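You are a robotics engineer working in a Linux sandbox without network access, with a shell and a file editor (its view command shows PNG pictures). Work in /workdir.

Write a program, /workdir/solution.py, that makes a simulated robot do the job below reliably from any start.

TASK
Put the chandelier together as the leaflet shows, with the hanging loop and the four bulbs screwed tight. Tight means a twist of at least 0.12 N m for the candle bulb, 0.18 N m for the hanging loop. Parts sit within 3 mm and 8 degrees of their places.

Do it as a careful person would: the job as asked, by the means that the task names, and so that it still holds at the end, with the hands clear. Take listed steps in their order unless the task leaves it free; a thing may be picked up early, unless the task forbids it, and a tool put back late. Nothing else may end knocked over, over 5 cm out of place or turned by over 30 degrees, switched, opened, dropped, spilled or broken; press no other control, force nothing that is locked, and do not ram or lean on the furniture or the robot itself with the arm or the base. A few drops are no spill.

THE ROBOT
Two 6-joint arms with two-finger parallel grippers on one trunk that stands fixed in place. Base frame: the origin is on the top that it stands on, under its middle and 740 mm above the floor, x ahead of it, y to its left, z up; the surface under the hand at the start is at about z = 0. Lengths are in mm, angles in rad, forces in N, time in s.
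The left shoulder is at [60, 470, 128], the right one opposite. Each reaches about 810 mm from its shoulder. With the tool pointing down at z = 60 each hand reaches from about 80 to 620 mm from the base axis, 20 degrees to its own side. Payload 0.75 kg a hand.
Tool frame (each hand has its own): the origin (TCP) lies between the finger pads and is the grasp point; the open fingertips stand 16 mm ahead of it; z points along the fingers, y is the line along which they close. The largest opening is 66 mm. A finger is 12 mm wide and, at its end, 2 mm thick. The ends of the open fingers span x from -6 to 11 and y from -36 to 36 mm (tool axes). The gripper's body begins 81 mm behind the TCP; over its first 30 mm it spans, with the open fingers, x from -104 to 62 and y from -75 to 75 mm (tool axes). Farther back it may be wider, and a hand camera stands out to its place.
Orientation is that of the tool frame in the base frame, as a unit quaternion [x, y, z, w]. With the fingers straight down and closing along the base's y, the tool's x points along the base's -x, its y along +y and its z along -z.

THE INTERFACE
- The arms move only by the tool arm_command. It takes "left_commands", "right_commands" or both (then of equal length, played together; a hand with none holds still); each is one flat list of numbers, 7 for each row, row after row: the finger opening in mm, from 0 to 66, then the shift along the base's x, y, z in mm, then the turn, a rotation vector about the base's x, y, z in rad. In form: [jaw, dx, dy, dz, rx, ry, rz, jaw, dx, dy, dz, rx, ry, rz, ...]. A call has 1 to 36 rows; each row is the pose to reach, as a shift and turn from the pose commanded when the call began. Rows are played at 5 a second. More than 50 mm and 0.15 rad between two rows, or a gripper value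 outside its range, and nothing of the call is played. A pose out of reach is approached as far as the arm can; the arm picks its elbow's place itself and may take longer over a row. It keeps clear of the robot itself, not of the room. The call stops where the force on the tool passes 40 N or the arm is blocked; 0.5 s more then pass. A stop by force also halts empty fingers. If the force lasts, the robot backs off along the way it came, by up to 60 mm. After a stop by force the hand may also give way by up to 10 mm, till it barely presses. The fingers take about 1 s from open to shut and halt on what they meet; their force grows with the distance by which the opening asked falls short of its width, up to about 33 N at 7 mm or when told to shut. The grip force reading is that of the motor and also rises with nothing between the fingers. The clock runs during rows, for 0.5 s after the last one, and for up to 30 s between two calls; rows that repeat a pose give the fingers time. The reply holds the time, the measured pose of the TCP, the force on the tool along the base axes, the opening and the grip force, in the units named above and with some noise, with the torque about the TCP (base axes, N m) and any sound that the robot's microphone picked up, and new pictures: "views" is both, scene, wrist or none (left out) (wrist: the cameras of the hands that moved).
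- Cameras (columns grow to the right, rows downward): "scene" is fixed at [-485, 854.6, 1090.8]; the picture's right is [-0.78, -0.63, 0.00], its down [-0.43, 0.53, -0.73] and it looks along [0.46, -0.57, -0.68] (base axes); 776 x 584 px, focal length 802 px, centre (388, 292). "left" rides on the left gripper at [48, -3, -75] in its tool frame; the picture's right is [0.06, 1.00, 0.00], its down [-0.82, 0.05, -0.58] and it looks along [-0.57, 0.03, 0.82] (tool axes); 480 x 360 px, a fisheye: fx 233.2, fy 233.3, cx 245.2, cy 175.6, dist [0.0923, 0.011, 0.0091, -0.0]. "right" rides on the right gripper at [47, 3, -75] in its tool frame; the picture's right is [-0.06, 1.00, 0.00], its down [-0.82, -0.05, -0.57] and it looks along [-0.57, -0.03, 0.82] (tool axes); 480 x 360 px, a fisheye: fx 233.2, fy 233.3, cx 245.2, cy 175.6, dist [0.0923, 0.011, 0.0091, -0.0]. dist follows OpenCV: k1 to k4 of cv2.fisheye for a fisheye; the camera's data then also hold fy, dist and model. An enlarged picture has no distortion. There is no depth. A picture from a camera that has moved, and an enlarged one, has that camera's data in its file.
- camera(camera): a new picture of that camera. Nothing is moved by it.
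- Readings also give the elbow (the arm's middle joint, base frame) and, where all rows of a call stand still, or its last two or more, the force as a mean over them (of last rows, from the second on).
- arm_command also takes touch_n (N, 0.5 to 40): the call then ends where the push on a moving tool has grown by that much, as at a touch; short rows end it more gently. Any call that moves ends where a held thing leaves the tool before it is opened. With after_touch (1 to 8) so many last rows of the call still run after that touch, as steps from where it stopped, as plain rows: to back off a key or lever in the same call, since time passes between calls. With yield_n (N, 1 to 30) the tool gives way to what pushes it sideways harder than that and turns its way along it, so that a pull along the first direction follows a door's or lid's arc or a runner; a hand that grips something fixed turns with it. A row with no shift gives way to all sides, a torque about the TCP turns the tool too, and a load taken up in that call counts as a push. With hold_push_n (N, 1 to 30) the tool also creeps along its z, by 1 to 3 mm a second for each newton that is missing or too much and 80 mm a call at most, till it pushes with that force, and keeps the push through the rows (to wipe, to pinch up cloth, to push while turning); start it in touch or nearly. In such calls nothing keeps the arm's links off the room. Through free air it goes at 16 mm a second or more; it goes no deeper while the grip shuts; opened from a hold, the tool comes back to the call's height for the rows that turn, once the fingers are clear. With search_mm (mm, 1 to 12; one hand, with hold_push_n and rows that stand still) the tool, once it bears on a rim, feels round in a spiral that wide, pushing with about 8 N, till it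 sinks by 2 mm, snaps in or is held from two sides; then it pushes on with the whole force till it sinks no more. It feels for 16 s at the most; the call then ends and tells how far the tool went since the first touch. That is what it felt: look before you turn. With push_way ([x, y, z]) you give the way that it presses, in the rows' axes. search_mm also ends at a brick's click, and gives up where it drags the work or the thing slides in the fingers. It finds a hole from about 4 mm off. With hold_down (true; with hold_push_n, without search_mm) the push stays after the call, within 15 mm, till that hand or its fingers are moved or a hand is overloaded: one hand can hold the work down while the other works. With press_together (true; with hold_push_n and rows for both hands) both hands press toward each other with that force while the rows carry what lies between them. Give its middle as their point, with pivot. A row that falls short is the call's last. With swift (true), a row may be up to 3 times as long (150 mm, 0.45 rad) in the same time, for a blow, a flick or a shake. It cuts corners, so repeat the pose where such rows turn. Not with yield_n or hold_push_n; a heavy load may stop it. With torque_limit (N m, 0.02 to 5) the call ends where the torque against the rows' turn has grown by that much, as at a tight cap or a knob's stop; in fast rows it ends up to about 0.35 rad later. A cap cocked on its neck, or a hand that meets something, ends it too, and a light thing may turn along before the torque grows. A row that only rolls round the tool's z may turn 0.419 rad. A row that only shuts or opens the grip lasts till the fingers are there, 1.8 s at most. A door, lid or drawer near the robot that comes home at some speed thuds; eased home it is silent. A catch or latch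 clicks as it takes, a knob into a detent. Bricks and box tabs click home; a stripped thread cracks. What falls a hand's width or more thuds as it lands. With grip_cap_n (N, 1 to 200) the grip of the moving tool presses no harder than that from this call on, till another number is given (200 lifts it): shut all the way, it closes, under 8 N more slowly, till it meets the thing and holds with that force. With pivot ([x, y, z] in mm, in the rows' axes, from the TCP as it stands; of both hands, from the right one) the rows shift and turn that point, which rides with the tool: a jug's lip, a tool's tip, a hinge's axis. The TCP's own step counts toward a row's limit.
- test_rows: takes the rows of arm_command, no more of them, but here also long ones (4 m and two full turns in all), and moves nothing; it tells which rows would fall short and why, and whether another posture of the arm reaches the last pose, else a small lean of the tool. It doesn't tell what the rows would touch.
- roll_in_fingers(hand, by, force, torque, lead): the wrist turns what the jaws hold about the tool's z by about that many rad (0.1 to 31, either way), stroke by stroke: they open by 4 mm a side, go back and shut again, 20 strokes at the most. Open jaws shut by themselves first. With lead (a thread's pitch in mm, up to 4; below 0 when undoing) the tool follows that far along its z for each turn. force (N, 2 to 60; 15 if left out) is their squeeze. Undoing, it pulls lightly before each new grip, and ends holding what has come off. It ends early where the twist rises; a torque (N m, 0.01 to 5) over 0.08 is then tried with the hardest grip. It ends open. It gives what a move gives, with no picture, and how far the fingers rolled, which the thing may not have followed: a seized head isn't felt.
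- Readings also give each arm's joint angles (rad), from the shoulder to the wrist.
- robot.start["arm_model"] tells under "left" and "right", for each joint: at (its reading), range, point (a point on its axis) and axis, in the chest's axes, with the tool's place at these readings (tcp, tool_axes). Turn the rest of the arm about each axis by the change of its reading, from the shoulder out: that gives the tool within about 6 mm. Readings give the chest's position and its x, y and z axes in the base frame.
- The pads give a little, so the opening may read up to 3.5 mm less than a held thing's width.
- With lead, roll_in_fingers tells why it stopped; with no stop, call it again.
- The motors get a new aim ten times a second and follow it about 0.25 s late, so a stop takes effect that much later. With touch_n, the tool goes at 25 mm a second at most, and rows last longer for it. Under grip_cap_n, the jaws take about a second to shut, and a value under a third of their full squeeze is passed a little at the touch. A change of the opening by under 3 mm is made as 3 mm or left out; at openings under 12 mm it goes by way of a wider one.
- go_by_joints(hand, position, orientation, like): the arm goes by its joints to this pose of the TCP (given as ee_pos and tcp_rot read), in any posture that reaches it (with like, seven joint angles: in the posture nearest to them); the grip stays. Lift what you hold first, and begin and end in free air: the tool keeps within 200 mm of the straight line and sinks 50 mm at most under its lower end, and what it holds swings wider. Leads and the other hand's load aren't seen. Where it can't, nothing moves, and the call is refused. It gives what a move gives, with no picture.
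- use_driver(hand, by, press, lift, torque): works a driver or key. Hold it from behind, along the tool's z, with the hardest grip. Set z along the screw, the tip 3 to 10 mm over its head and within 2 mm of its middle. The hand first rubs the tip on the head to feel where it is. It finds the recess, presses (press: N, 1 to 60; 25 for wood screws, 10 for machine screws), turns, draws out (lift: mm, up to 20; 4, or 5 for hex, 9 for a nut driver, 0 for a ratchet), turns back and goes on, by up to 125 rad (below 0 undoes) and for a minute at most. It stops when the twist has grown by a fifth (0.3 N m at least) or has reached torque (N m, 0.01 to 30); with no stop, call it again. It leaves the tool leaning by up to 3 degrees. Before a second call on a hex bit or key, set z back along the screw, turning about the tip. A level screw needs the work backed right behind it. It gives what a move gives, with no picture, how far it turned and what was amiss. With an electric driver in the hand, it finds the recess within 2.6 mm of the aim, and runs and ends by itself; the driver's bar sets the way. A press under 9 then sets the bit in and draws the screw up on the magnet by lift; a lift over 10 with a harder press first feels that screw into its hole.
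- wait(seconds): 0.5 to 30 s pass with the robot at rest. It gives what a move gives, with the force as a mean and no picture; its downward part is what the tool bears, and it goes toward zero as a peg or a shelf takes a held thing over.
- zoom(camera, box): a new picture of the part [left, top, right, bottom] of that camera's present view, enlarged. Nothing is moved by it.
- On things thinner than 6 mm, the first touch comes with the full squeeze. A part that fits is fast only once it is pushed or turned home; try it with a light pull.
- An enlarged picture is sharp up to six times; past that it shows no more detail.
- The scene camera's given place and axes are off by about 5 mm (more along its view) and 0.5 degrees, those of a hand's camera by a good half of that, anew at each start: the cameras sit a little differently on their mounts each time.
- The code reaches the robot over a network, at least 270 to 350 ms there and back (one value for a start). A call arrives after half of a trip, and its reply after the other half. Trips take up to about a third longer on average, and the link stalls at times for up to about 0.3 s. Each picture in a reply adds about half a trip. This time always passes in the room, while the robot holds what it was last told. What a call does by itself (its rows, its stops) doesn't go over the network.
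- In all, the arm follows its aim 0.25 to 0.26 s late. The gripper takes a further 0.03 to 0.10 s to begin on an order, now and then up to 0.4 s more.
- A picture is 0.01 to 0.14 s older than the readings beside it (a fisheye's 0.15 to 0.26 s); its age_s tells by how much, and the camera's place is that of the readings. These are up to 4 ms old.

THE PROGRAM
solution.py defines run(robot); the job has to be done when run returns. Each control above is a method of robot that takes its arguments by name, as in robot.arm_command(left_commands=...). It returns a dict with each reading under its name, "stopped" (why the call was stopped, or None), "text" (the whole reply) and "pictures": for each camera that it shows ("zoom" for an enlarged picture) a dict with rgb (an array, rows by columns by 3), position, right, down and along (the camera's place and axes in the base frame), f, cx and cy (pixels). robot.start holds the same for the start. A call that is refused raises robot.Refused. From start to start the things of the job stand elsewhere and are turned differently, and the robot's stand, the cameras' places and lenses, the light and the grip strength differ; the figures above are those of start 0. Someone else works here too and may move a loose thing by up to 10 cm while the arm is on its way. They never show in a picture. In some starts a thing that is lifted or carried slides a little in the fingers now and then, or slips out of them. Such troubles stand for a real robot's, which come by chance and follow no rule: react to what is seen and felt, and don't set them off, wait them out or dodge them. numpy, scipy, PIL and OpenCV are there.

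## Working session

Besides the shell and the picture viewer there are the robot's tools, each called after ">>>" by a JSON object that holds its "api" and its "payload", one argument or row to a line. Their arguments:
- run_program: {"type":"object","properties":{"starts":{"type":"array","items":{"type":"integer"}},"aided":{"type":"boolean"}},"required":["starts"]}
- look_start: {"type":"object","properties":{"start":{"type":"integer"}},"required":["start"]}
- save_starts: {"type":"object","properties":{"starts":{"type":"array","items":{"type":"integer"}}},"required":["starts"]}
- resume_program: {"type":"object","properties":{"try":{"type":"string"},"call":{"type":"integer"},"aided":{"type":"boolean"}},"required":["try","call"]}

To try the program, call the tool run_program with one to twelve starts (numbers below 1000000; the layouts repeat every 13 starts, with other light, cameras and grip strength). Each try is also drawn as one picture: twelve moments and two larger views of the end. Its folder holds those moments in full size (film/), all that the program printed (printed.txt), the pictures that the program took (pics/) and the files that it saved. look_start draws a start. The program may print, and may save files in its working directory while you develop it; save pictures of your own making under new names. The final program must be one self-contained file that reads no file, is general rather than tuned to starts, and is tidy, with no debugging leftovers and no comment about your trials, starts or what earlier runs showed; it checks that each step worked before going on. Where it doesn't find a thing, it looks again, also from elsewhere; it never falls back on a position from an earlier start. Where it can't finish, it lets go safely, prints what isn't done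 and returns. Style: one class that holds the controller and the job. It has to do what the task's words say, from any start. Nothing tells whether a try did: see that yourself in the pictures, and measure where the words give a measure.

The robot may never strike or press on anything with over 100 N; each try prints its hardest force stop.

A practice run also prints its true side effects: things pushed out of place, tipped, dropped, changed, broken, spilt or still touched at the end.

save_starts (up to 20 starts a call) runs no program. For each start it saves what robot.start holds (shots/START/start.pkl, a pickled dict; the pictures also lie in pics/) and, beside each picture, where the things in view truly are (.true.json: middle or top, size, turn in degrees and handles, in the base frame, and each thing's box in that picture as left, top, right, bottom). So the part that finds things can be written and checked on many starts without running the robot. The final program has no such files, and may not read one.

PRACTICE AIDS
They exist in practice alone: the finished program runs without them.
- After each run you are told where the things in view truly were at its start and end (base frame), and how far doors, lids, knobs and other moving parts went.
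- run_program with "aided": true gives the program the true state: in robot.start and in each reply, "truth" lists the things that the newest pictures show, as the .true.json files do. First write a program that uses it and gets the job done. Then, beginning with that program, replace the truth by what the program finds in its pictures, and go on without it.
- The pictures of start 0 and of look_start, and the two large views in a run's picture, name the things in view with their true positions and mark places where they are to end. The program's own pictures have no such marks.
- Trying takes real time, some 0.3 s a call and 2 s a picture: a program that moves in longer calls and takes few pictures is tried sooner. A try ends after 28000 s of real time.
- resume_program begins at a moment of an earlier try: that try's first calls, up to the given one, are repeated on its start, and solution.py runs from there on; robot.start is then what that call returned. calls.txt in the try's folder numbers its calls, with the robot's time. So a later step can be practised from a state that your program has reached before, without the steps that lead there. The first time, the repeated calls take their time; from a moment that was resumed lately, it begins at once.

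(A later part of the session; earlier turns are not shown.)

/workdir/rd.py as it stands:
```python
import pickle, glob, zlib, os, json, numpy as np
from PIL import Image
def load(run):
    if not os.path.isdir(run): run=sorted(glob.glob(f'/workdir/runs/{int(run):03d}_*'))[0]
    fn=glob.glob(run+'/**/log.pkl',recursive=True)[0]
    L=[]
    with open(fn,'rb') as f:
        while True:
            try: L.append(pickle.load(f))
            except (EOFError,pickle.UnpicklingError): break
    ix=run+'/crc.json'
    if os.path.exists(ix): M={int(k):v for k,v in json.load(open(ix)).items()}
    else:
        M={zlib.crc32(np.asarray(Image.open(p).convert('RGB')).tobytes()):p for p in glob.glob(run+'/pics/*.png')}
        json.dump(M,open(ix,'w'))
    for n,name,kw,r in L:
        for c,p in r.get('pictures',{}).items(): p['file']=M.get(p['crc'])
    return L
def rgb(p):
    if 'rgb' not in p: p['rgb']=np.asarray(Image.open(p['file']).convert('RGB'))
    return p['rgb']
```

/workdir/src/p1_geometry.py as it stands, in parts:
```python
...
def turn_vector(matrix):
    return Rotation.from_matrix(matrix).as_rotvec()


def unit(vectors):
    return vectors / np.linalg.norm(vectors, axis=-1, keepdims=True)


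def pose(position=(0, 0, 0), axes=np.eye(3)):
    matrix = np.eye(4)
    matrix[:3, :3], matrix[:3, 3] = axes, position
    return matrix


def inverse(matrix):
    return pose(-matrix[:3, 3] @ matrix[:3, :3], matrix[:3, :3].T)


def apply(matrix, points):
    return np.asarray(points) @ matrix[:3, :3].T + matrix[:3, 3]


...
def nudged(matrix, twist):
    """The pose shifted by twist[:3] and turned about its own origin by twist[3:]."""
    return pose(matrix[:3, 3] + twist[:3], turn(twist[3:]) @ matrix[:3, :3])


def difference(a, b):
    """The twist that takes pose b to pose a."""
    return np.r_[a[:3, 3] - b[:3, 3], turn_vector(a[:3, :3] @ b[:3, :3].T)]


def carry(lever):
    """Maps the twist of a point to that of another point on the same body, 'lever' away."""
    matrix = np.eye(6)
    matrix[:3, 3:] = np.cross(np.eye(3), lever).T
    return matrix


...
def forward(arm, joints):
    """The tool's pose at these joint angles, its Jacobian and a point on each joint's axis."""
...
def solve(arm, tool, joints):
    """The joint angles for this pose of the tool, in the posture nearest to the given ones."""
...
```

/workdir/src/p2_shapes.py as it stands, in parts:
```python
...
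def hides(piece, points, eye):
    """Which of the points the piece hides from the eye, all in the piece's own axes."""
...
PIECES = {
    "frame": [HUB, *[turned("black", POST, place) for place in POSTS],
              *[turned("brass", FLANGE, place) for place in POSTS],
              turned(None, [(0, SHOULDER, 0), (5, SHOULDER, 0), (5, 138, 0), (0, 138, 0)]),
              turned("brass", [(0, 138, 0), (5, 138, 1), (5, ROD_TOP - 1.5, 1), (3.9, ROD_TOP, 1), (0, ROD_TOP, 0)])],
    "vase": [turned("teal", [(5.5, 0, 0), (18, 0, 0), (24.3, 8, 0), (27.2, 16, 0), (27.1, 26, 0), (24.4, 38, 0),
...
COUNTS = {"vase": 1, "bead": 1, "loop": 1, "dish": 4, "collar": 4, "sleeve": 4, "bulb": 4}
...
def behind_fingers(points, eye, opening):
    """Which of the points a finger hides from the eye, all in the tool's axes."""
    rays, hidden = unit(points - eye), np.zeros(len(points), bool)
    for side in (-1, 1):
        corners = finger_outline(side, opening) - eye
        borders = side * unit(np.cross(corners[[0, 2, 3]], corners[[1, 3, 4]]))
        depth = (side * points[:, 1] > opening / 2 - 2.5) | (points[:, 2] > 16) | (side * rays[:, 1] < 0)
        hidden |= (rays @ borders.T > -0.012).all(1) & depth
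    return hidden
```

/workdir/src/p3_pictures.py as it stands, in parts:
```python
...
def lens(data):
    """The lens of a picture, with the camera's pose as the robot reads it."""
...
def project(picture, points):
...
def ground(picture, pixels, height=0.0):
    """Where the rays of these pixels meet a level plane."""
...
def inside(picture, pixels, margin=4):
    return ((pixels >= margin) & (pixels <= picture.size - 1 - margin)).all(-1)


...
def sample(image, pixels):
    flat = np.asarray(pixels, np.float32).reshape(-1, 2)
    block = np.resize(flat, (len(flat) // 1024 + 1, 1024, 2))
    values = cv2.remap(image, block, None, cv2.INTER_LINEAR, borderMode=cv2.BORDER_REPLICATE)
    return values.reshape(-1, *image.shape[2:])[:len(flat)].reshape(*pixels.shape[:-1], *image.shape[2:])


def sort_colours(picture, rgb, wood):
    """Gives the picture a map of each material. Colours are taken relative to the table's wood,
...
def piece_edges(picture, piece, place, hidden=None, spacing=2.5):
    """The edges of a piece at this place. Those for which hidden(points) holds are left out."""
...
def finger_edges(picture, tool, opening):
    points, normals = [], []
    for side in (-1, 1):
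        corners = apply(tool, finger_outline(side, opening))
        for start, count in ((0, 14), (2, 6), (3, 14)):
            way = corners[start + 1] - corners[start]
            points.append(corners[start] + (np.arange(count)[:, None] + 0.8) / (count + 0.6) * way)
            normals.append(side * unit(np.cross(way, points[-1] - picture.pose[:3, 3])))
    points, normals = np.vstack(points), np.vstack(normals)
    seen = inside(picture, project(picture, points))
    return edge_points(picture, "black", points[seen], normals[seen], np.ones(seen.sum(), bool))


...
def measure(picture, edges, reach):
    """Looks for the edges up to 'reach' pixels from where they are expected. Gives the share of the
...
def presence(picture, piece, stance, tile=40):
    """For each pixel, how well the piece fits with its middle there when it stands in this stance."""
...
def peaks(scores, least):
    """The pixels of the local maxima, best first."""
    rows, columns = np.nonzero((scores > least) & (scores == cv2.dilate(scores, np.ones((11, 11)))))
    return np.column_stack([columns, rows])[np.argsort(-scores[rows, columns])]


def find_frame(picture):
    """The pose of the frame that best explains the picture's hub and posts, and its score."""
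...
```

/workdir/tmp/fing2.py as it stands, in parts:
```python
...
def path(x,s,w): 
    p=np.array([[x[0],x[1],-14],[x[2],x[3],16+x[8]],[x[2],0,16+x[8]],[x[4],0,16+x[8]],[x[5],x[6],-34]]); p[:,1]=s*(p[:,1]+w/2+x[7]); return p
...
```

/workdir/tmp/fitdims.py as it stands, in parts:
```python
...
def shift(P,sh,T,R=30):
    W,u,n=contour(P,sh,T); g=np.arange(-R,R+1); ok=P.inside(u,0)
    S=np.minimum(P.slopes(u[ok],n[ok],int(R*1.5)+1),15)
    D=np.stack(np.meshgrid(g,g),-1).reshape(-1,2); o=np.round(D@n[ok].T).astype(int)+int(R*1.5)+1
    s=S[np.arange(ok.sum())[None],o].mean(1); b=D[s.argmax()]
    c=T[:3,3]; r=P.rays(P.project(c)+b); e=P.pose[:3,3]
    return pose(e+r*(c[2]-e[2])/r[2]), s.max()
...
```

```bash
cd /workdir; python - <<'EOF'
s=open('src/p2_shapes.py').read()
s=s.replace("""        depth = (side * points[:, 1] > opening / 2 - 2.5) | (points[:, 2] > 16) | (side * rays[:, 1] < 0)
        hidden |= (rays @ borders.T > -0.012).all(1) & depth
""","""        hidden |= (rays @ borders.T > -0.012).all(1) & (side * points[:, 1] > opening / 2 - 3)
""")
open('src/p2_shapes.py','w').write(s)
EOF
cat > src/p5_estimate.py <<'EOF'
class Assembler:
    """The controller and the job."""

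    def __init__(self, robot):
        self.robot = robot
        self.spread = np.zeros((0, 0))
        self.bodies = []
        self.arms = [self.new_arm(name) for name in ("left", "right")]
        self.frame = self.new_body("frame")
        self.parts = [self.new_body(kind) for kind, count in COUNTS.items() for _ in range(count)]
        self.read(robot.start)

    # ------------------------------------------------------------ What is known, and how well

    def new_slot(self, deviations):
        slot = slice(len(self.spread), len(self.spread) + len(deviations))
        self.spread = np.pad(self.spread, (0, len(deviations)))
        self.spread[slot, slot] = np.diag(np.square(deviations))
        return slot

    def new_body(self, kind, parent=None, place=None, deviations=(0,) * 6):
        """A rigid thing. Its pose is relative to its parent, and None while it is not found."""
        self.bodies.append(Record(kind=kind, parent=parent, pose=place, slot=self.new_slot(deviations),
                                  seen=0, in_view=0))
        return self.bodies[-1]

    def new_arm(self, name):
        """An arm. Its errors are six lasting joint offsets, six passing ones, and its foot's shift."""
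        start, used = self.robot.start, [0, 1, 3, 4, 5, 6]
        model, chest = start["arm_model"][name], np.array(start["chest position"])
        arm = Record(kind="hand", name=name, used=used, at=np.array(model["at"])[used],
                     limits=np.array(model["range"])[used], points=np.array(model["point"])[used] + chest,
                     axes=unit(np.array(model["axis"])[used]),
                     home=pose(model["tcp"] + chest, Rotation.from_matrix(np.transpose(model["tool_axes"])).as_matrix()),
                     errors=np.zeros(15), slot=self.new_slot([0.035] * 6 + [WANDER] * 6 + [3] * 3),
                     order=OPEN, load=None, wood=None, bias=np.zeros(6), slack=SLACK.copy())
        arm.aim, arm.joints, arm.joints_seen = arm.home, arm.at, arm.at
        arm.mount = inverse(arm.home) @ lens(start["pictures"][name]).pose
        arm.camera = self.new_body("camera", arm, arm.mount, [3] * 3 + [0.006] * 3)
        return arm

    def read(self, reply):
        for arm in self.arms:
            joints = np.array(reply[arm.name + "_joint angles"])[arm.used]
            tool, jacobian, _ = forward(arm, joints)
            lever = jacobian[:3]
            arm.joints = joints + lever.T @ np.linalg.solve(lever @ lever.T + 300 ** 2 * np.eye(3),
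                                                            reply[arm.name + "_ee_pos"] - tool[:3, 3])
            arm.opening = reply[arm.name + "_gripper_width"]
        return reply

    def locate(self, body):
        """A body's pose in the base frame, and the twist that each entry of the state gives it."""
        change = np.zeros((6, len(self.spread)))
        if body is None:
            return np.eye(4), change
        if body.kind == "hand":
            tool, jacobian, _ = forward(body, body.joints + body.errors[:6] + body.errors[6:12])
            change[:, body.slot] = np.hstack([jacobian, jacobian, np.eye(6, 3)])
            return pose(body.errors[12:]) @ tool, change
        parent, parent_change = self.locate(body.parent)
        place = parent @ body.pose
        change[:, body.slot] = np.kron(np.eye(2), parent[:3, :3])
        return place, change + carry(place[:3, 3] - parent[:3, 3]) @ parent_change

    def where(self, body):
        return self.locate(body)[0]

    def known(self):
        return [body for body in [self.frame, *self.parts] if body.pose is not None]

    def correct(self, step):
        for arm in self.arms:
            arm.errors = arm.errors + step[arm.slot]
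        for body in self.bodies:
            if body.pose is not None:
                body.pose = nudged(body.pose, step[body.slot])

    def doubt(self, body, deviations):
        self.spread[body.slot, body.slot] += np.diag(np.square(deviations))

    def assume(self, body, parent, place, deviations):
        """Puts a body at a pose relative to a parent and forgets what was known of it."""
        body.parent, body.pose = parent, place
        self.spread[body.slot], self.spread[:, body.slot] = 0, 0
        self.doubt(body, deviations)

    def let_errors_wander(self, arm):
        """The passing errors of the joints fade as the arm moves, and new ones take their place."""
        moved, arm.joints_seen = np.abs(arm.joints - arm.joints_seen), arm.joints
        kept = np.exp(-moved.max() / 1.5) * (1 - 0.03 * np.minimum(moved / 0.002, 1))
        index = np.arange(6, 12) + arm.slot.start
        arm.errors[6:12] *= kept
        self.spread[index] *= kept[:, None]
        self.spread[:, index] *= kept
        self.spread[index, index] += (1 - kept ** 2) * WANDER ** 2

    # ------------------------------------------------------------ Seeing

    def take_picture(self, arm, target=None, radius=None):
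        """A picture from this hand; with a target, an enlarged one of that radius around it."""
        if target is None:
            data = self.robot.camera(camera=arm.name)["pictures"][arm.name]
        else:
            view = lens(self.robot.start["pictures"][arm.name])
            view.pose = self.where(arm.camera)
            half = np.clip(radius * view.focal[0] / np.linalg.norm(target - view.pose[:3, 3]), 45, 175)
            middle = np.clip(project(view, target), half, view.size - half)
            data = self.robot.zoom(camera=arm.name, box=[int(v) for v in (*middle - half, *middle + half)])
            data = data["pictures"]["zoom"]
        picture = lens(data)
        arm.joints = solve(arm, picture.pose @ inverse(arm.mount), arm.joints)
        self.let_errors_wander(arm)
        picture.arm, picture.pose = arm, self.where(arm.camera)
        arm.wood = sort_colours(picture, data["rgb"], arm.wood)
        return picture

    def hidden(self, picture, pieces, own, points):
        """Which of the points are hidden by the fingers, or by a piece other than their own."""
        arm, eye = picture.arm, picture.pose[:3, 3]
        to_tool = arm.camera.pose @ inverse(picture.pose)
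        hidden, rays = behind_fingers(apply(to_tool, points), apply(to_tool, eye), arm.opening), unit(points - eye)
        for entry in pieces:
            if entry is not own:
                near = ~hidden & (np.linalg.norm(np.cross(rays, entry.middle - eye), axis=1) < entry.piece.size)
                if near.any():
                    hidden[near] = hides(entry.piece, apply(entry.back, points[near]), apply(entry.back, eye))
        return hidden

    def pieces_in_view(self, picture):
        pieces = []
        for body in self.known():
            whole, change = self.locate(body)
            for piece in PIECES[body.kind]:
                place = whole @ piece.place
                middle = apply(place, piece.middle)
                depth = (middle - picture.pose[:3, 3]) @ picture.pose[:3, 2]
                if depth > 10 and inside(picture, project(picture, middle), -piece.size * picture.focal[0] / depth):
                    pieces.append(Record(body=body, piece=piece, place=place, back=inverse(place), middle=middle,
                                         origin=whole[:3, 3], change=change))
        return pieces

    def observe(self, picture, spread, reach):
        """Measures each piece that should be in the picture, as far around as its place is in doubt."""
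        arm = picture.arm
        picture.pose, camera_change = self.locate(arm.camera)
        eye, pieces = picture.pose[:3, 3], self.pieces_in_view(picture)
        wanted = [(entry.body, entry.origin, entry.change,
                   piece_edges(picture, entry.piece, entry.place, lambda p: self.hidden(picture, pieces, entry, p)))
                  for entry in pieces if entry.piece.material]
        if arm.load is None:
            tool, change = self.locate(arm)
            wanted.append((arm, tool[:3, 3], change, finger_edges(picture, tool, arm.opening)))
        fits = []
        for body, origin, change, edges in wanted:
            if edges.outer.sum() >= 8:
                middle = edges.points.mean(0)
                link = carry(middle - origin) @ change - carry(middle - eye) @ camera_change
                doubt = np.sqrt(((edges.gains @ link[:3] @ spread @ link[:3].T) * edges.gains).sum(1).max())
                fit = measure(picture, edges, int(np.clip(3 * doubt + 1, 2, reach)))
                fit.body, fit.link, fit.edges = body, link, edges
                fits.append(fit)
        return fits

    def weigh(self, fits, moved):
        """The step of the state that best agrees with the fits, leaving odd ones aside, and the
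        spread after it. 'moved' is how far the state has already gone for this picture."""
        step = np.zeros(len(moved))
        for tolerance in (600, 150, 40, 10):
            matrix, vector = np.zeros_like(self.spread), np.zeros(len(moved))
            for fit in fits:
                rest = fit.vector - fit.matrix @ fit.link @ step
                weight = 1.0
                if step.any():
                    weight = 1 / (1 + rest @ np.linalg.solve(fit.matrix + 1e-6 * np.eye(6), rest) / tolerance)
                matrix += weight * fit.link.T @ fit.matrix @ fit.link
                vector += weight * fit.link.T @ fit.vector
            spread = np.linalg.solve(np.eye(len(moved)) + self.spread @ matrix, self.spread)
            step = spread @ (vector + matrix @ moved) - moved
        return step, (spread + spread.T) / 2

    def match(self, picture, guess=None, reach=16):
        """Corrects the state by a picture, and notes for each body how well it was seen.
        A guess (body, pose) tells where in the picture the search is to begin."""
        moved, spread = np.zeros(len(self.spread)), self.spread
        if guess:
            (place, change), (camera, camera_change) = self.locate(guess[0]), self.locate(picture.arm.camera)
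            matrix = np.diag([1, 1, 0.1, 100, 100, 2000])
            fit = Record(matrix=matrix, vector=matrix @ difference(guess[1], place),
                         link=change - carry(place[:3, 3] - camera[:3, 3]) @ camera_change)
            moved = self.weigh([fit], moved)[0]
            self.correct(moved)
        for turn_number in range(7):
            fits = self.observe(picture, spread + self.spread * 0.1 ** turn_number, max(3, reach >> turn_number))
            step, spread = self.weigh([fit for fit in fits if fit.share > 0.35], moved)
            self.correct(step)
            moved += step
            if turn_number and all(np.abs(fit.edges.gains @ fit.link[:3] @ step).max() < 0.5 for fit in fits):
                break
        self.spread, picture.pose = spread, self.where(picture.arm.camera)
        for body in self.known():
            own = [fit for fit in fits if fit.body is body]
            counts = np.array([fit.edges.outer.sum() for fit in own])
            body.seen = counts @ [fit.share * (np.abs(fit.shift).max() < 2.5) for fit in own] / max(counts.sum(), 1)
            body.in_view = max([fit.edges.in_view for fit in own], default=0)
        return fits

    def look(self, arm, target=None, radius=None):
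        picture = self.take_picture(arm, target, radius)
        self.match(picture)
        return picture

    def candidates(self, picture, kind, height=0.0):
        """Free places where the picture shows a part of this kind standing, as (score, pose), best first."""
        piece, pieces, found = PIECES[kind][0], self.pieces_in_view(picture), []
        scores = presence(picture, piece, pose(height * UP))
        for pixel in peaks(scores, 0.3)[:12]:
            place = pose(ground(picture, pixel, height + piece.middle[2]) - piece.middle)
            if any(np.linalg.norm((entry.middle - place[:3, 3])[:2]) < 24 for entry in pieces):
                continue
            edges = piece_edges(picture, piece, place, lambda p: self.hidden(picture, pieces, None, p))
            if edges.in_view > 0.6:
                found.append((scores[pixel[1], pixel[0]] * measure(picture, edges, 3).share, place))
        return sorted(found, key=lambda entry: -entry[0])

EOF
cat > src/p4_const.py <<'EOF'
OPEN = 66.0
WANDER = 0.002
SLACK = np.array([5.0, 8.0, 7.0, 1.5, 1.5, 3.0]) / 1000


EOF
cat > build.sh <<'EOF'
#!/bin/bash
cd /workdir; cat src/p[0-9]_*.py > core.py
EOF
chmod +x build.sh; ./build.sh
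cat > tmp/off1.py <<'EOF'
import sys,time; sys.path.insert(0,'/workdir')
from core import *
import rd, json
np.set_printoptions(suppress=True,linewidth=170,precision=2)
L=rd.load(4)
for p in L[0][3]['pictures'].values(): rd.rgb(p)
class R: start=L[0][3]
A=Assembler(R); k=0
T=[t for t in json.load(open('/workdir/shots/9/pics/000_scene.true.json'))['things']]
def err(p): return min(((np.array(t['centre'][:2])-p[:2]) for t in T),key=np.linalg.norm)
for n,name,kw,r in L:
    if name=='arm_command': A.read(r)
    if name=='camera' and kw['camera']!='scene':
        arm=A.arms[kw['camera']=='right']; rd.rgb(r['pictures'][arm.name]); R.camera=lambda camera:r
        t=time.time(); P=A.take_picture(arm); g=None; sc=0
        if k<8:
            sc,pl=find_frame(P)
            if A.frame.pose is None: A.assume(A.frame,None,pl,[40,40,.3,.002,.002,.2])
            if sc>.4: g=(A.frame,pl)
        t1=time.time(); fits=A.match(P,g); t2=time.time(); k+=1
        f=A.frame.pose
        print(n,arm.name,round(float(sc),2),f[:3,3],np.degrees(turn_vector(f[:3,:3]))[2].round(2),'seen',round(A.frame.seen,2),'fing',[round(x.share,2) for x in fits if x.body is arm],np.degrees(arm.errors[:6]),arm.errors[12:],difference(arm.camera.pose,arm.mount)[:3],'t',round(t1-t,1),round(t2-t1,1))
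        if k>8:
            for kind in COUNTS:
                C=A.candidates(P,kind,6. if kind=='bulb' else 0.)
                if C: print('    ',kind,[(round(float(s),2),p[:2,3].round().tolist(),err(p[:3,3]).round().tolist()) for s,p in C if s>.15])
                for s,p in C:
                    free=[b for b in A.parts if b.kind==kind and b.pose is None]
                    if s>.5 and free and kind!='loop': A.assume(free[0],None,p,[5,5,.2,.002,.002,.002])
for b in A.parts:
    if b.pose is not None: print(b.kind,b.pose[:3,3],err(b.pose[:3,3]))
EOF
python tmp/off1.py
```

```text
2 left 0.18 [280.34 119.02   0.  ] -24.43 seen 0.31 fing [np.float64(0.0)] [ 0.22  1.57  1.33 -2.68  1.3   0.15] [ 0.01 -0.14 -0.02] [-0.01 -0.14  0.01] t 0.4 0.3
3 right 0.2 [280.34 119.02   0.  ] -24.43 seen 0.0 fing [np.float64(0.0)] [0. 0. 0. 0. 0. 0.] [0. 0. 0.] [0. 0. 0.] t 0.4 0.0
5 left 0.2 [280.34 119.02   0.  ] -24.43 seen 0.01 fing [np.float64(0.0)] [ 0.22  1.57  1.33 -2.68  1.3   0.15] [ 0.01 -0.14 -0.02] [-0.01 -0.14  0.01] t 0.6 0.1
6 right 0.31 [280.34 119.02   0.  ] -24.43 seen 0.0 fing [np.float64(0.0)] [0. 0. 0. 0. 0. 0.] [0. 0. 0.] [0. 0. 0.] t 0.4 0.1
8 left 0.26 [280.34 119.02   0.  ] -24.43 seen 0.0 fing [np.float64(0.0)] [ 0.22  1.57  1.33 -2.68  1.3   0.15] [ 0.01 -0.14 -0.02] [-0.01 -0.14  0.01] t 0.6 0.1
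9 right 0.36 [275.31 112.76   0.01] -25.57 seen 0.06 fing [np.float64(0.0)] [ 0.69  0.48 -0.76  3.31 -1.93 -0.47] [ 0.06  0.45 -0.6 ] [-0.43 -0.02  0.62] t 0.4 0.2
11 left 0.19 [275.31 112.76   0.01] -25.57 seen 0.0 fing [np.float64(0.0)] [ 1.18  1.91  1.02 -2.63  1.19 -0.03] [-0.02 -0.55  0.04] [ 0.02 -0.54 -0.09] t 0.3 0.3
12 right 0.48 [319.89  98.35  -0.02] -6.61 seen 0.59 fing [np.float64(0.03)] [-12.51  13.05 -11.43   2.77  -4.71  -7.71] [2.96 5.63 1.18] [-14.59  -0.44  19.22] t 0.3 0.3
15 left 0.0 [319.89  98.35  -0.02] -6.61 seen 0.04 fing [np.float64(0.0)] [-0.74  3.56 -0.56 -0.31  1.67 16.31] [-3.17 -5.65  0.54] [ 3.18 -5.59 -0.92] t 0.0 0.1
     vase []
     bead [(0.22, [94.0, -252.0], [22.0, -22.0])]
     loop [(0.38, [210.0, -45.0], [-55.0, -84.0]), (0.15, [111.0, -51.0], [44.0, -78.0])]
     collar [(0.22, [90.0, -158.0], [-26.0, -3.0]), (0.16, [287.0, -257.0], [-17.0, 25.0])]
     sleeve [(0.23, [246.0, -238.0], [24.0, 6.0]), (0.17, [165.0, -92.0], [-10.0, -37.0])]
     bulb [(0.25, [293.0, -229.0], [-23.0, -3.0])]
16 right 0.0 [319.89  98.35  -0.02] -6.61 seen 0.0 fing [np.float64(0.04)] [-12.51  13.05 -11.43   2.77  -4.71  -7.71] [2.96 5.63 1.18] [-14.59  -0.44  19.22] t 0.0 0.1
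     bead [(0.15, [314.0, 310.0], [23.0, 7.0])]
     loop [(0.24, [333.0, 317.0], [4.0, 0.0])]
     dish [(0.17, [317.0, 315.0], [20.0, 2.0])]
     collar [(0.38, [410.0, 550.0], [-73.0, -233.0]), (0.3, [361.0, 444.0], [-24.0, -127.0])]
     bulb []
19 left 0.0 [319.89  98.35  -0.02] -6.61 seen 0.0 fing [np.float64(0.0)] [-0.74  3.56 -0.56 -0.31  1.67 16.31] [-3.17 -5.65  0.54] [ 3.18 -5.59 -0.92] t 0.0 0.0
     vase []
     bead [(0.29, [83.0, -276.0], [33.0, 2.0])]
     loop [(0.37, [142.0, -343.0], [-26.0, 69.0]), (0.29, [139.0, -369.0], [78.0, 25.0])]
     collar [(0.24, [168.0, -345.0], [49.0, 1.0])]
     sleeve [(0.16, [151.0, -165.0], [-18.0, -15.0])]
     bulb [(0.29, [262.0, -124.0], [8.0, -42.0]), (0.27, [286.0, -247.0], [-16.0, 15.0])]
20 right 0.0 [321.87 100.81  -0.02] -6.17 seen 0.15 fing [np.float64(0.03)] [-12.61  13.84 -11.97   2.02  -5.04  -7.21] [2.92 5.46 1.25] [-15.46   0.74  17.08] t 0.0 0.1
     vase [(0.16, [169.0, -94.0], [-14.0, -35.0])]
     collar [(0.37, [388.0, 281.0], [-51.0, 36.0])]
     sleeve [(0.18, [220.0, -219.0], [50.0, -13.0])]
     bulb [(0.58, [362.0, -255.0], [-92.0, 23.0]), (0.47, [369.0, -192.0], [-99.0, 26.0]), (0.3, [375.0, -124.0], [-105.0, -42.0]), (0.24, [355.0, -314.0], [-85.0, 82.0])]
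23 left 0.0 [321.87 100.81  -0.02] -6.17 seen 0.0 fing [np.float64(0.0)] [-1.13  3.45 -0.46 -0.32  1.73 16.36] [-3.14 -5.49  0.53] [ 3.15 -5.44 -0.89] t 0.0 0.1
     loop [(0.15, [222.0, -29.0], [-67.0, -100.0])]
     dish []
     collar [(0.42, [221.0, 218.0], [29.0, -26.0]), (0.15, [43.0, -363.0], [-1.0, 82.0])]
     sleeve []
     bulb [(0.21, [322.0, -214.0], [-52.0, -18.0]), (0.2, [297.0, -87.0], [-27.0, -79.0])]
24 right 0.0 [320.73 100.14  -0.01] -5.57 seen 0.18 fing [np.float64(0.03)] [-12.68  13.52 -11.77   1.64  -4.79  -7.2 ] [3.27 6.48 1.01] [-16.01   1.45  16.54] t 0.0 0.1
     vase [(0.22, [174.0, -96.0], [-19.0, -33.0])]
     loop []
     collar [(0.36, [387.0, 278.0], [-50.0, 39.0]), (0.15, [228.0, 156.0], [22.0, 36.0])]
     sleeve [(0.2, [219.0, -220.0], [51.0, -12.0])]
     bulb [(0.4, [368.0, -193.0], [-98.0, 27.0]), (0.34, [355.0, -315.0], [-85.0, 83.0]), (0.33, [375.0, -124.0], [-105.0, -42.0])]
26 left 0.0 [320.73 100.14  -0.01] -5.57 seen 0.0 fing [np.float64(0.0)] [-0.96  3.3  -0.32 -0.18  1.8  17.09] [-3.49 -5.65  0.5 ] [ 3.5  -5.6  -0.87] t 0.0 0.0
     loop []
     dish [(0.35, [135.0, 300.0], [17.0, 4.0])]
     collar [(0.57, [212.0, 314.0], [20.0, -14.0]), (0.48, [132.0, 450.0], [52.0, -3.0]), (0.48, [306.0, 354.0], [31.0, -37.0])]
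     bulb []
27 right 0.0 [320.73 100.14  -0.01] -5.57 seen 0.09 fing [np.float64(0.01)] [-12.68  13.52 -11.77   1.64  -4.79  -7.2 ] [3.27 6.48 1.01] [-16.01   1.45  16.54] t 0.0 0.0
     loop [(0.23, [287.0, 272.0], [-55.0, 28.0]), (0.22, [362.0, 245.0], [-25.0, 72.0]), (0.2, [335.0, 168.0], [-85.0, 24.0])]
     dish []
     collar []
     bulb []
30 left 0.0 [317.89 100.75   0.03] -5.28 seen 0.0 fing [np.float64(0.0)] [-0.48  3.62 -0.81 -0.02  2.56 17.74] [-4.7  -5.36  1.13] [ 2.84 -3.92 -1.42] t 0.0 0.1
     loop [(0.16, [22.0, 280.0], [23.0, 47.0])]
     dish [(0.53, [139.0, 299.0], [13.0, 5.0]), (0.27, [30.0, 295.0], [15.0, 32.0])]
     collar [(0.37, [133.0, 451.0], [51.0, -4.0]), (0.17, [310.0, 353.0], [27.0, -36.0])]
31 right 0.0 [317.89 100.75   0.03] -5.28 seen 0.01 fing [np.float64(0.01)] [-12.39  13.49 -11.72   1.63  -4.81  -7.2 ] [3.24 6.07 0.98] [-15.93   1.27  16.4 ] t 0.0 0.1
     loop [(0.18, [301.0, 259.0], [36.0, 58.0]), (0.17, [385.0, 124.0], [-135.0, 68.0]), (0.15, [375.0, -17.0], [-105.0, -149.0])]
     collar []
     sleeve []
     bulb []
33 left 0.0 [317.27  99.02   0.06] -5.23 seen 0.0 fing [np.float64(0.0)] [-0.91  3.12  0.01  0.08  2.45 17.42] [-4.72 -5.38  2.58] [ 1.95 -8.96 -2.57] t 0.0 0.1
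     loop []
     dish [(0.15, [140.0, 187.0], [-17.0, 5.0])]
     collar [(0.37, [127.0, 460.0], [57.0, -13.0]), (0.34, [312.0, 356.0], [25.0, -39.0])]
     bulb []
34 right 0.0 [317.27  99.02   0.06] -5.23 seen 0.0 fing [np.float64(0.06)] [-12.34  13.34 -11.49   1.61  -4.9   -7.18] [3.24 5.14 1.  ] [-16.05   1.03  16.08] t 0.0 0.0
     loop [(0.3, [393.0, -34.0], [-123.0, -132.0]), (0.21, [413.0, 147.0], [-163.0, 45.0])]
     dish [(0.26, [316.0, 46.0], [-66.0, 146.0])]
     collar [(0.24, [378.0, 188.0], [-128.0, 4.0]), (0.17, [387.0, 188.0], [-137.0, 4.0])]
     sleeve [(0.16, [321.0, -267.0], [-51.0, 35.0])]
     bulb [(0.18, [370.0, -128.0], [-100.0, -38.0])]
36 left 0.0 [317.27  99.02   0.06] -5.23 seen 0.0 fing [np.float64(0.0)] [-0.91  3.12  0.01  0.08  2.45 17.42] [-4.72 -5.38  2.58] [ 1.95 -8.96 -2.57] t 0.0 0.0
     loop [(0.18, [105.0, 285.0], [47.0, 19.0])]
     dish [(0.19, [-1.0, 74.0], [11.0, 42.0])]
     collar [(0.41, [112.0, 455.0], [72.0, -8.0]), (0.25, [197.0, 307.0], [35.0, -7.0]), (0.16, [26.0, 8.0], [-16.0, 108.0]), (0.16, [-1.0, -25.0], [11.0, 141.0])]
37 right 0.0 [317.13  98.68   0.09] -5.24 seen 0.0 fing [np.float64(0.01)] [-12.36  13.05 -11.3    1.58  -4.99  -7.16] [3.34 5.32 0.76] [-16.75   1.13  16.13] t 0.0 0.0
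     vase []
     bead []
     loop []
     collar []
     sleeve [(0.21, [314.0, -289.0], [-44.0, 57.0]), (0.16, [257.0, -111.0], [13.0, -55.0])]
     bulb [(0.21, [359.0, -210.0], [-89.0, -22.0])]
40 left 0.0 [317.13  98.68   0.09] -5.24 seen 0.0 fing [np.float64(0.0)] [-0.87  3.14 -0.02  0.09  2.46 17.46] [-4.71 -5.4   2.55] [ 1.96 -9.02 -2.55] t 0.0 0.0
     loop [(0.16, [-26.0, 304.0], [71.0, 23.0]), (0.15, [16.0, 78.0], [-6.0, 38.0])]
     dish [(0.33, [7.0, 93.0], [3.0, 23.0]), (0.26, [113.0, 310.0], [39.0, -6.0]), (0.24, [-16.0, 318.0], [61.0, 9.0]), (0.23, [109.0, 193.0], [14.0, -1.0])]
     collar [(0.71, [108.0, 473.0], [76.0, -26.0]), (0.27, [50.0, 44.0], [-40.0, 72.0]), (0.18, [191.0, 317.0], [-39.0, -13.0])]
     bulb []
41 right 0.0 [317.13  98.68   0.09] -5.24 seen 0.0 fing [np.float64(0.03)] [-12.36  13.05 -11.3    1.58  -4.99  -7.16] [3.34 5.32 0.76] [-16.75   1.13  16.13] t 0.0 0.0
     loop [(0.37, [223.0, -280.0], [-6.0, -64.0]), (0.17, [322.0, 64.0], [-72.0, 128.0])]
     dish []
     collar []
     sleeve [(0.49, [293.0, -97.0], [-23.0, -69.0]), (0.28, [267.0, -140.0], [3.0, -26.0]), (0.16, [245.0, -220.0], [25.0, -12.0])]
     bulb [(0.21, [363.0, -306.0], [-93.0, 74.0]), (0.18, [392.0, -144.0], [-122.0, -22.0]), (0.17, [383.0, -202.0], [-113.0, -30.0])]
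44 left 0.0 [317.13  98.68   0.09] -5.24 seen 0.0 fing [np.float64(0.0)] [-0.87  3.14 -0.02  0.09  2.46 17.46] [-4.71 -5.4   2.55] [ 1.96 -9.02 -2.55] t 0.0 0.1
     vase [(0.22, [80.0, -181.0], [-16.0, 20.0])]
     bead []
     loop [(0.22, [70.0, 72.0], [-60.0, 44.0]), (0.21, [264.0, -39.0], [6.0, -127.0]), (0.2, [53.0, 204.0], [70.0, -12.0]), (0.17, [32.0, 177.0], [-22.0, -61.0]), (0.16, [135.0, 44.0], [-125.0, 72.0])]
     dish [(0.4, [48.0, 185.0], [75.0, 7.0])]
     collar [(0.18, [-7.0, -113.0], [71.0, -48.0])]
     sleeve []
     bulb [(0.28, [282.0, -132.0], [-12.0, -34.0])]
45 right 0.0 [317.13  98.68   0.09] -5.24 seen 0.0 fing [np.float64(0.0)] [-12.36  13.05 -11.3    1.58  -4.99  -7.16] [3.34 5.32 0.76] [-16.75   1.13  16.13] t 0.0 0.0
     bead [(0.26, [137.0, -255.0], [-21.0, -19.0])]
     loop [(0.36, [192.0, -325.0], [25.0, -19.0])]
     collar []
     sleeve [(0.43, [305.0, -328.0], [-88.0, -16.0])]
     bulb [(0.51, [353.0, -351.0], [-136.0, 7.0])]
48 left 0.0 [316.92  98.92   0.1 ] -5.23 seen 0.0 fing [np.float64(0.0)] [-0.85  3.23 -0.16 -0.09  2.61 17.47] [-4.95 -5.68  2.61] [ 2.37 -8.91 -2.63] t 0.0 0.1
     loop [(0.19, [20.0, 282.0], [25.0, 45.0])]
     dish []
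     collar [(0.39, [127.0, 459.0], [57.0, -12.0]), (0.28, [312.0, 357.0], [25.0, -40.0])]
     sleeve []
49 right 0.0 [316.92  98.92   0.1 ] -5.23 seen 0.0 fing [np.float64(0.01)] [-12.35  13.05 -11.3    1.59  -4.98  -7.16] [3.27 5.42 0.76] [-16.75   1.16  16.16] t 0.0 0.1
     loop [(0.42, [431.0, 102.0], [-181.0, 90.0]), (0.17, [248.0, 111.0], [2.0, 81.0])]
     collar []
     sleeve []
52 left 0.0 [319.27  99.16   0.09] -5.7 seen 0.07 fing [np.float64(0.0)] [-1.21  3.76 -0.8  -0.27  2.64 16.43] [-6.23 -6.24  2.61] [ 2.18 -8.97 -2.36] t 0.0 0.1
     loop []
     dish []
     collar [(0.51, [302.0, 347.0], [35.0, -30.0]), (0.36, [123.0, 451.0], [61.0, -4.0])]
     bulb [(0.17, [307.0, 217.0], [-57.0, -25.0])]
53 right 0.0 [319.27  99.16   0.09] -5.7 seen 0.0 fing [np.float64(0.01)] [-12.66  13.08 -11.34   1.67  -4.97  -7.09] [2.48 6.59 0.81] [-16.93   1.59  16.49] t 0.0 0.0
     bead []
     loop [(0.27, [212.0, -294.0], [5.0, -50.0])]
     collar []
     sleeve [(0.21, [317.0, -286.0], [-47.0, 54.0]), (0.15, [237.0, -230.0], [33.0, -2.0])]
     bulb [(0.19, [364.0, -202.0], [-94.0, -30.0])]
dish [138.94 300.     0.  ] [13.06  4.  ]
collar [223.95 314.94  -0.04] [  8.05 -14.94]
collar [107.5  473.02   0.  ] [ 76.5  -26.02]
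collar [301.77 346.74   0.  ] [ 35.23 -29.74]
bulb [ 359.9  -257.59    5.98] [-89.9   25.59]
bulb [ 353.49 -350.55    6.  ] [-136.49    6.55]
```

```bash
cd /workdir; cat > viz.py <<'EOF'
import numpy as np, cv2
from PIL import Image
MC=dict(black=(0,0,255),brass=(255,200,0),cream=(0,255,0),white=(255,255,255),teal=(0,255,255),brown=(255,0,0))
def overlay(P,fits,k=1.0,normals=False):
    im=cv2.resize((255*(np.clip((P.tones/16)**2-8,0,255)/255.)**.7).astype(np.uint8),None,fx=k,fy=k,interpolation=cv2.INTER_CUBIC)
    for f in fits:
        e=getattr(f,'edges',f); c=(255,0,80) if getattr(f,'share',1)>.35 else (0,120,255)
        for u,n in zip(e.pixels[::2],e.normals[::2]):
            x=((u+.5)*k-.5)*16; cv2.circle(im,(int(x[0]),int(x[1])),11,c,-1,cv2.LINE_AA,4)
            if normals: y=x+n*100; cv2.line(im,(int(x[0]),int(x[1])),(int(y[0]),int(y[1])),c,1,cv2.LINE_AA,4)
    return im
def mats(P): return np.clip(sum(P.materials[k][...,None]*c for k,c in MC.items()),0,255).astype(np.uint8)
def heat(s): return np.clip(np.dstack([s,s,-s])*300,0,255).astype(np.uint8)
def sheet(ims,cols,out):
    h=max(i.shape[0] for i in ims);w=max(i.shape[1] for i in ims); W=np.zeros((h*((len(ims)+cols-1)//cols),w*cols,3),np.uint8)
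    for j,i in enumerate(ims): W[j//cols*h:,j%cols*w:][:i.shape[0],:i.shape[1]]=i
    Image.fromarray(W).save(out)
EOF
cat > tmp/off0.py <<'EOF'
import sys,time; sys.path.insert(0,'/workdir')
from core import *
import rd, json, viz
L=rd.load(4)
for p in L[0][3]['pictures'].values(): rd.rgb(p)
class R: start=L[0][3]
A=Assembler(R); ims=[]
for n,name,kw,r in L[:10]:
    if name=='arm_command': A.read(r)
    if name=='camera' and n in(2,5,9):
        arm=A.arms[kw['camera']=='right']; rd.rgb(r['pictures'][arm.name]); R.camera=lambda camera:r
        P=A.take_picture(arm); print(arm.wood)
        ims+=[viz.overlay(P,[finger_edges(P,A.where(arm),arm.opening)],normals=True),viz.mats(P),viz.heat(presence(P,PIECES['frame'][0],np.eye(4))),viz.heat(presence(P,PIECES['frame'][1],np.eye(4)))]
viz.sheet(ims,4,'tmp/a.png')
EOF
python tmp/off0.py
```

```text
[0.18212247 0.2938409  5.0998316 ]
[0.18341446 0.29991722 5.1139555 ]
```

View /workdir/tmp/a.png

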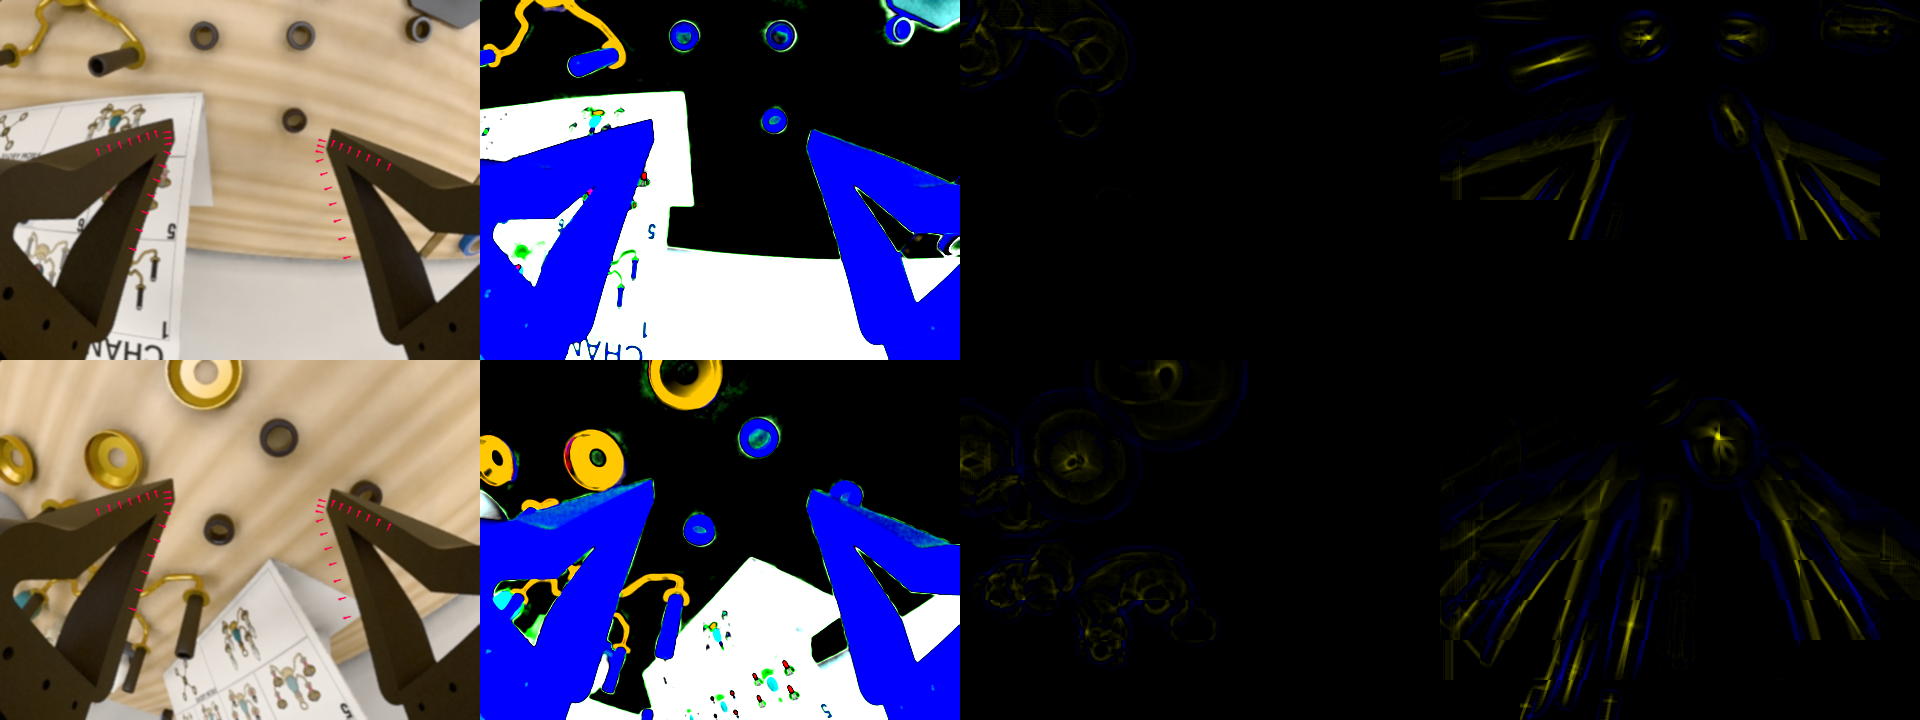

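```bash
cd /workdir; sed -i 's/normals.append(side \* unit(np.cross(way, points\[-1\] - picture.pose\[:3, 3\])))/normals.append(side * unit(np.cross(points[-1] - picture.pose[:3, 3], way)))/' src/p3_pictures.py; ./build.sh
cat > tmp/mast.py <<'EOF'
import sys,pickle; sys.path.insert(0,'/workdir')
from core import *
import viz
S=pickle.load(open('shots/0/start.pkl','rb')); P=lens(S['pictures']['scene'])
for u in[(489,352),(489,325),(492,312),(560,212),(632,112),(645,40)]:
    g=ground(P,u); e=P.pose[:3,3]; print(u,(e+(g-e)*e[1]/(e[1]-g[1])).round())
eye=np.array([48,0,-75.]); print(behind_fingers(np.array([[0,0,50.],[0,60,40],[0,-60,40],[60,60,40],[-60,30,40]]),eye,66))
ims=[]
for i in range(13):
    S=pickle.load(open(f'shots/{i}/start.pkl','rb')); d=S['pictures']['scene']; P=lens(d)
    g=np.mgrid[620:-100:-2,560:-560:-2,0:1].astype(float)[...,0].transpose(1,2,0); im=sample(d['rgb'],project(P,g)).copy()
    for x in(300,400,500): im[(620-x)//2,::4]=(255,0,0)
    for y in(-200,0,200,400): im[::4,(560-y)//2]=(255,0,0)
    ims.append(im[:,20:-100])
viz.sheet(ims[:12],4,'tmp/a.png')
EOF
python tmp/mast.py
```

```text
(489, 352) [-22.   0.  52.]
(489, 325) [-15.   0. 115.]
(492, 312) [-18.   0. 148.]
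(560, 212) [-106.    0.  400.]
(632, 112) [-175.    0.  585.]
(645, 40) [-170.    0.  676.]
[False False False False False]
```

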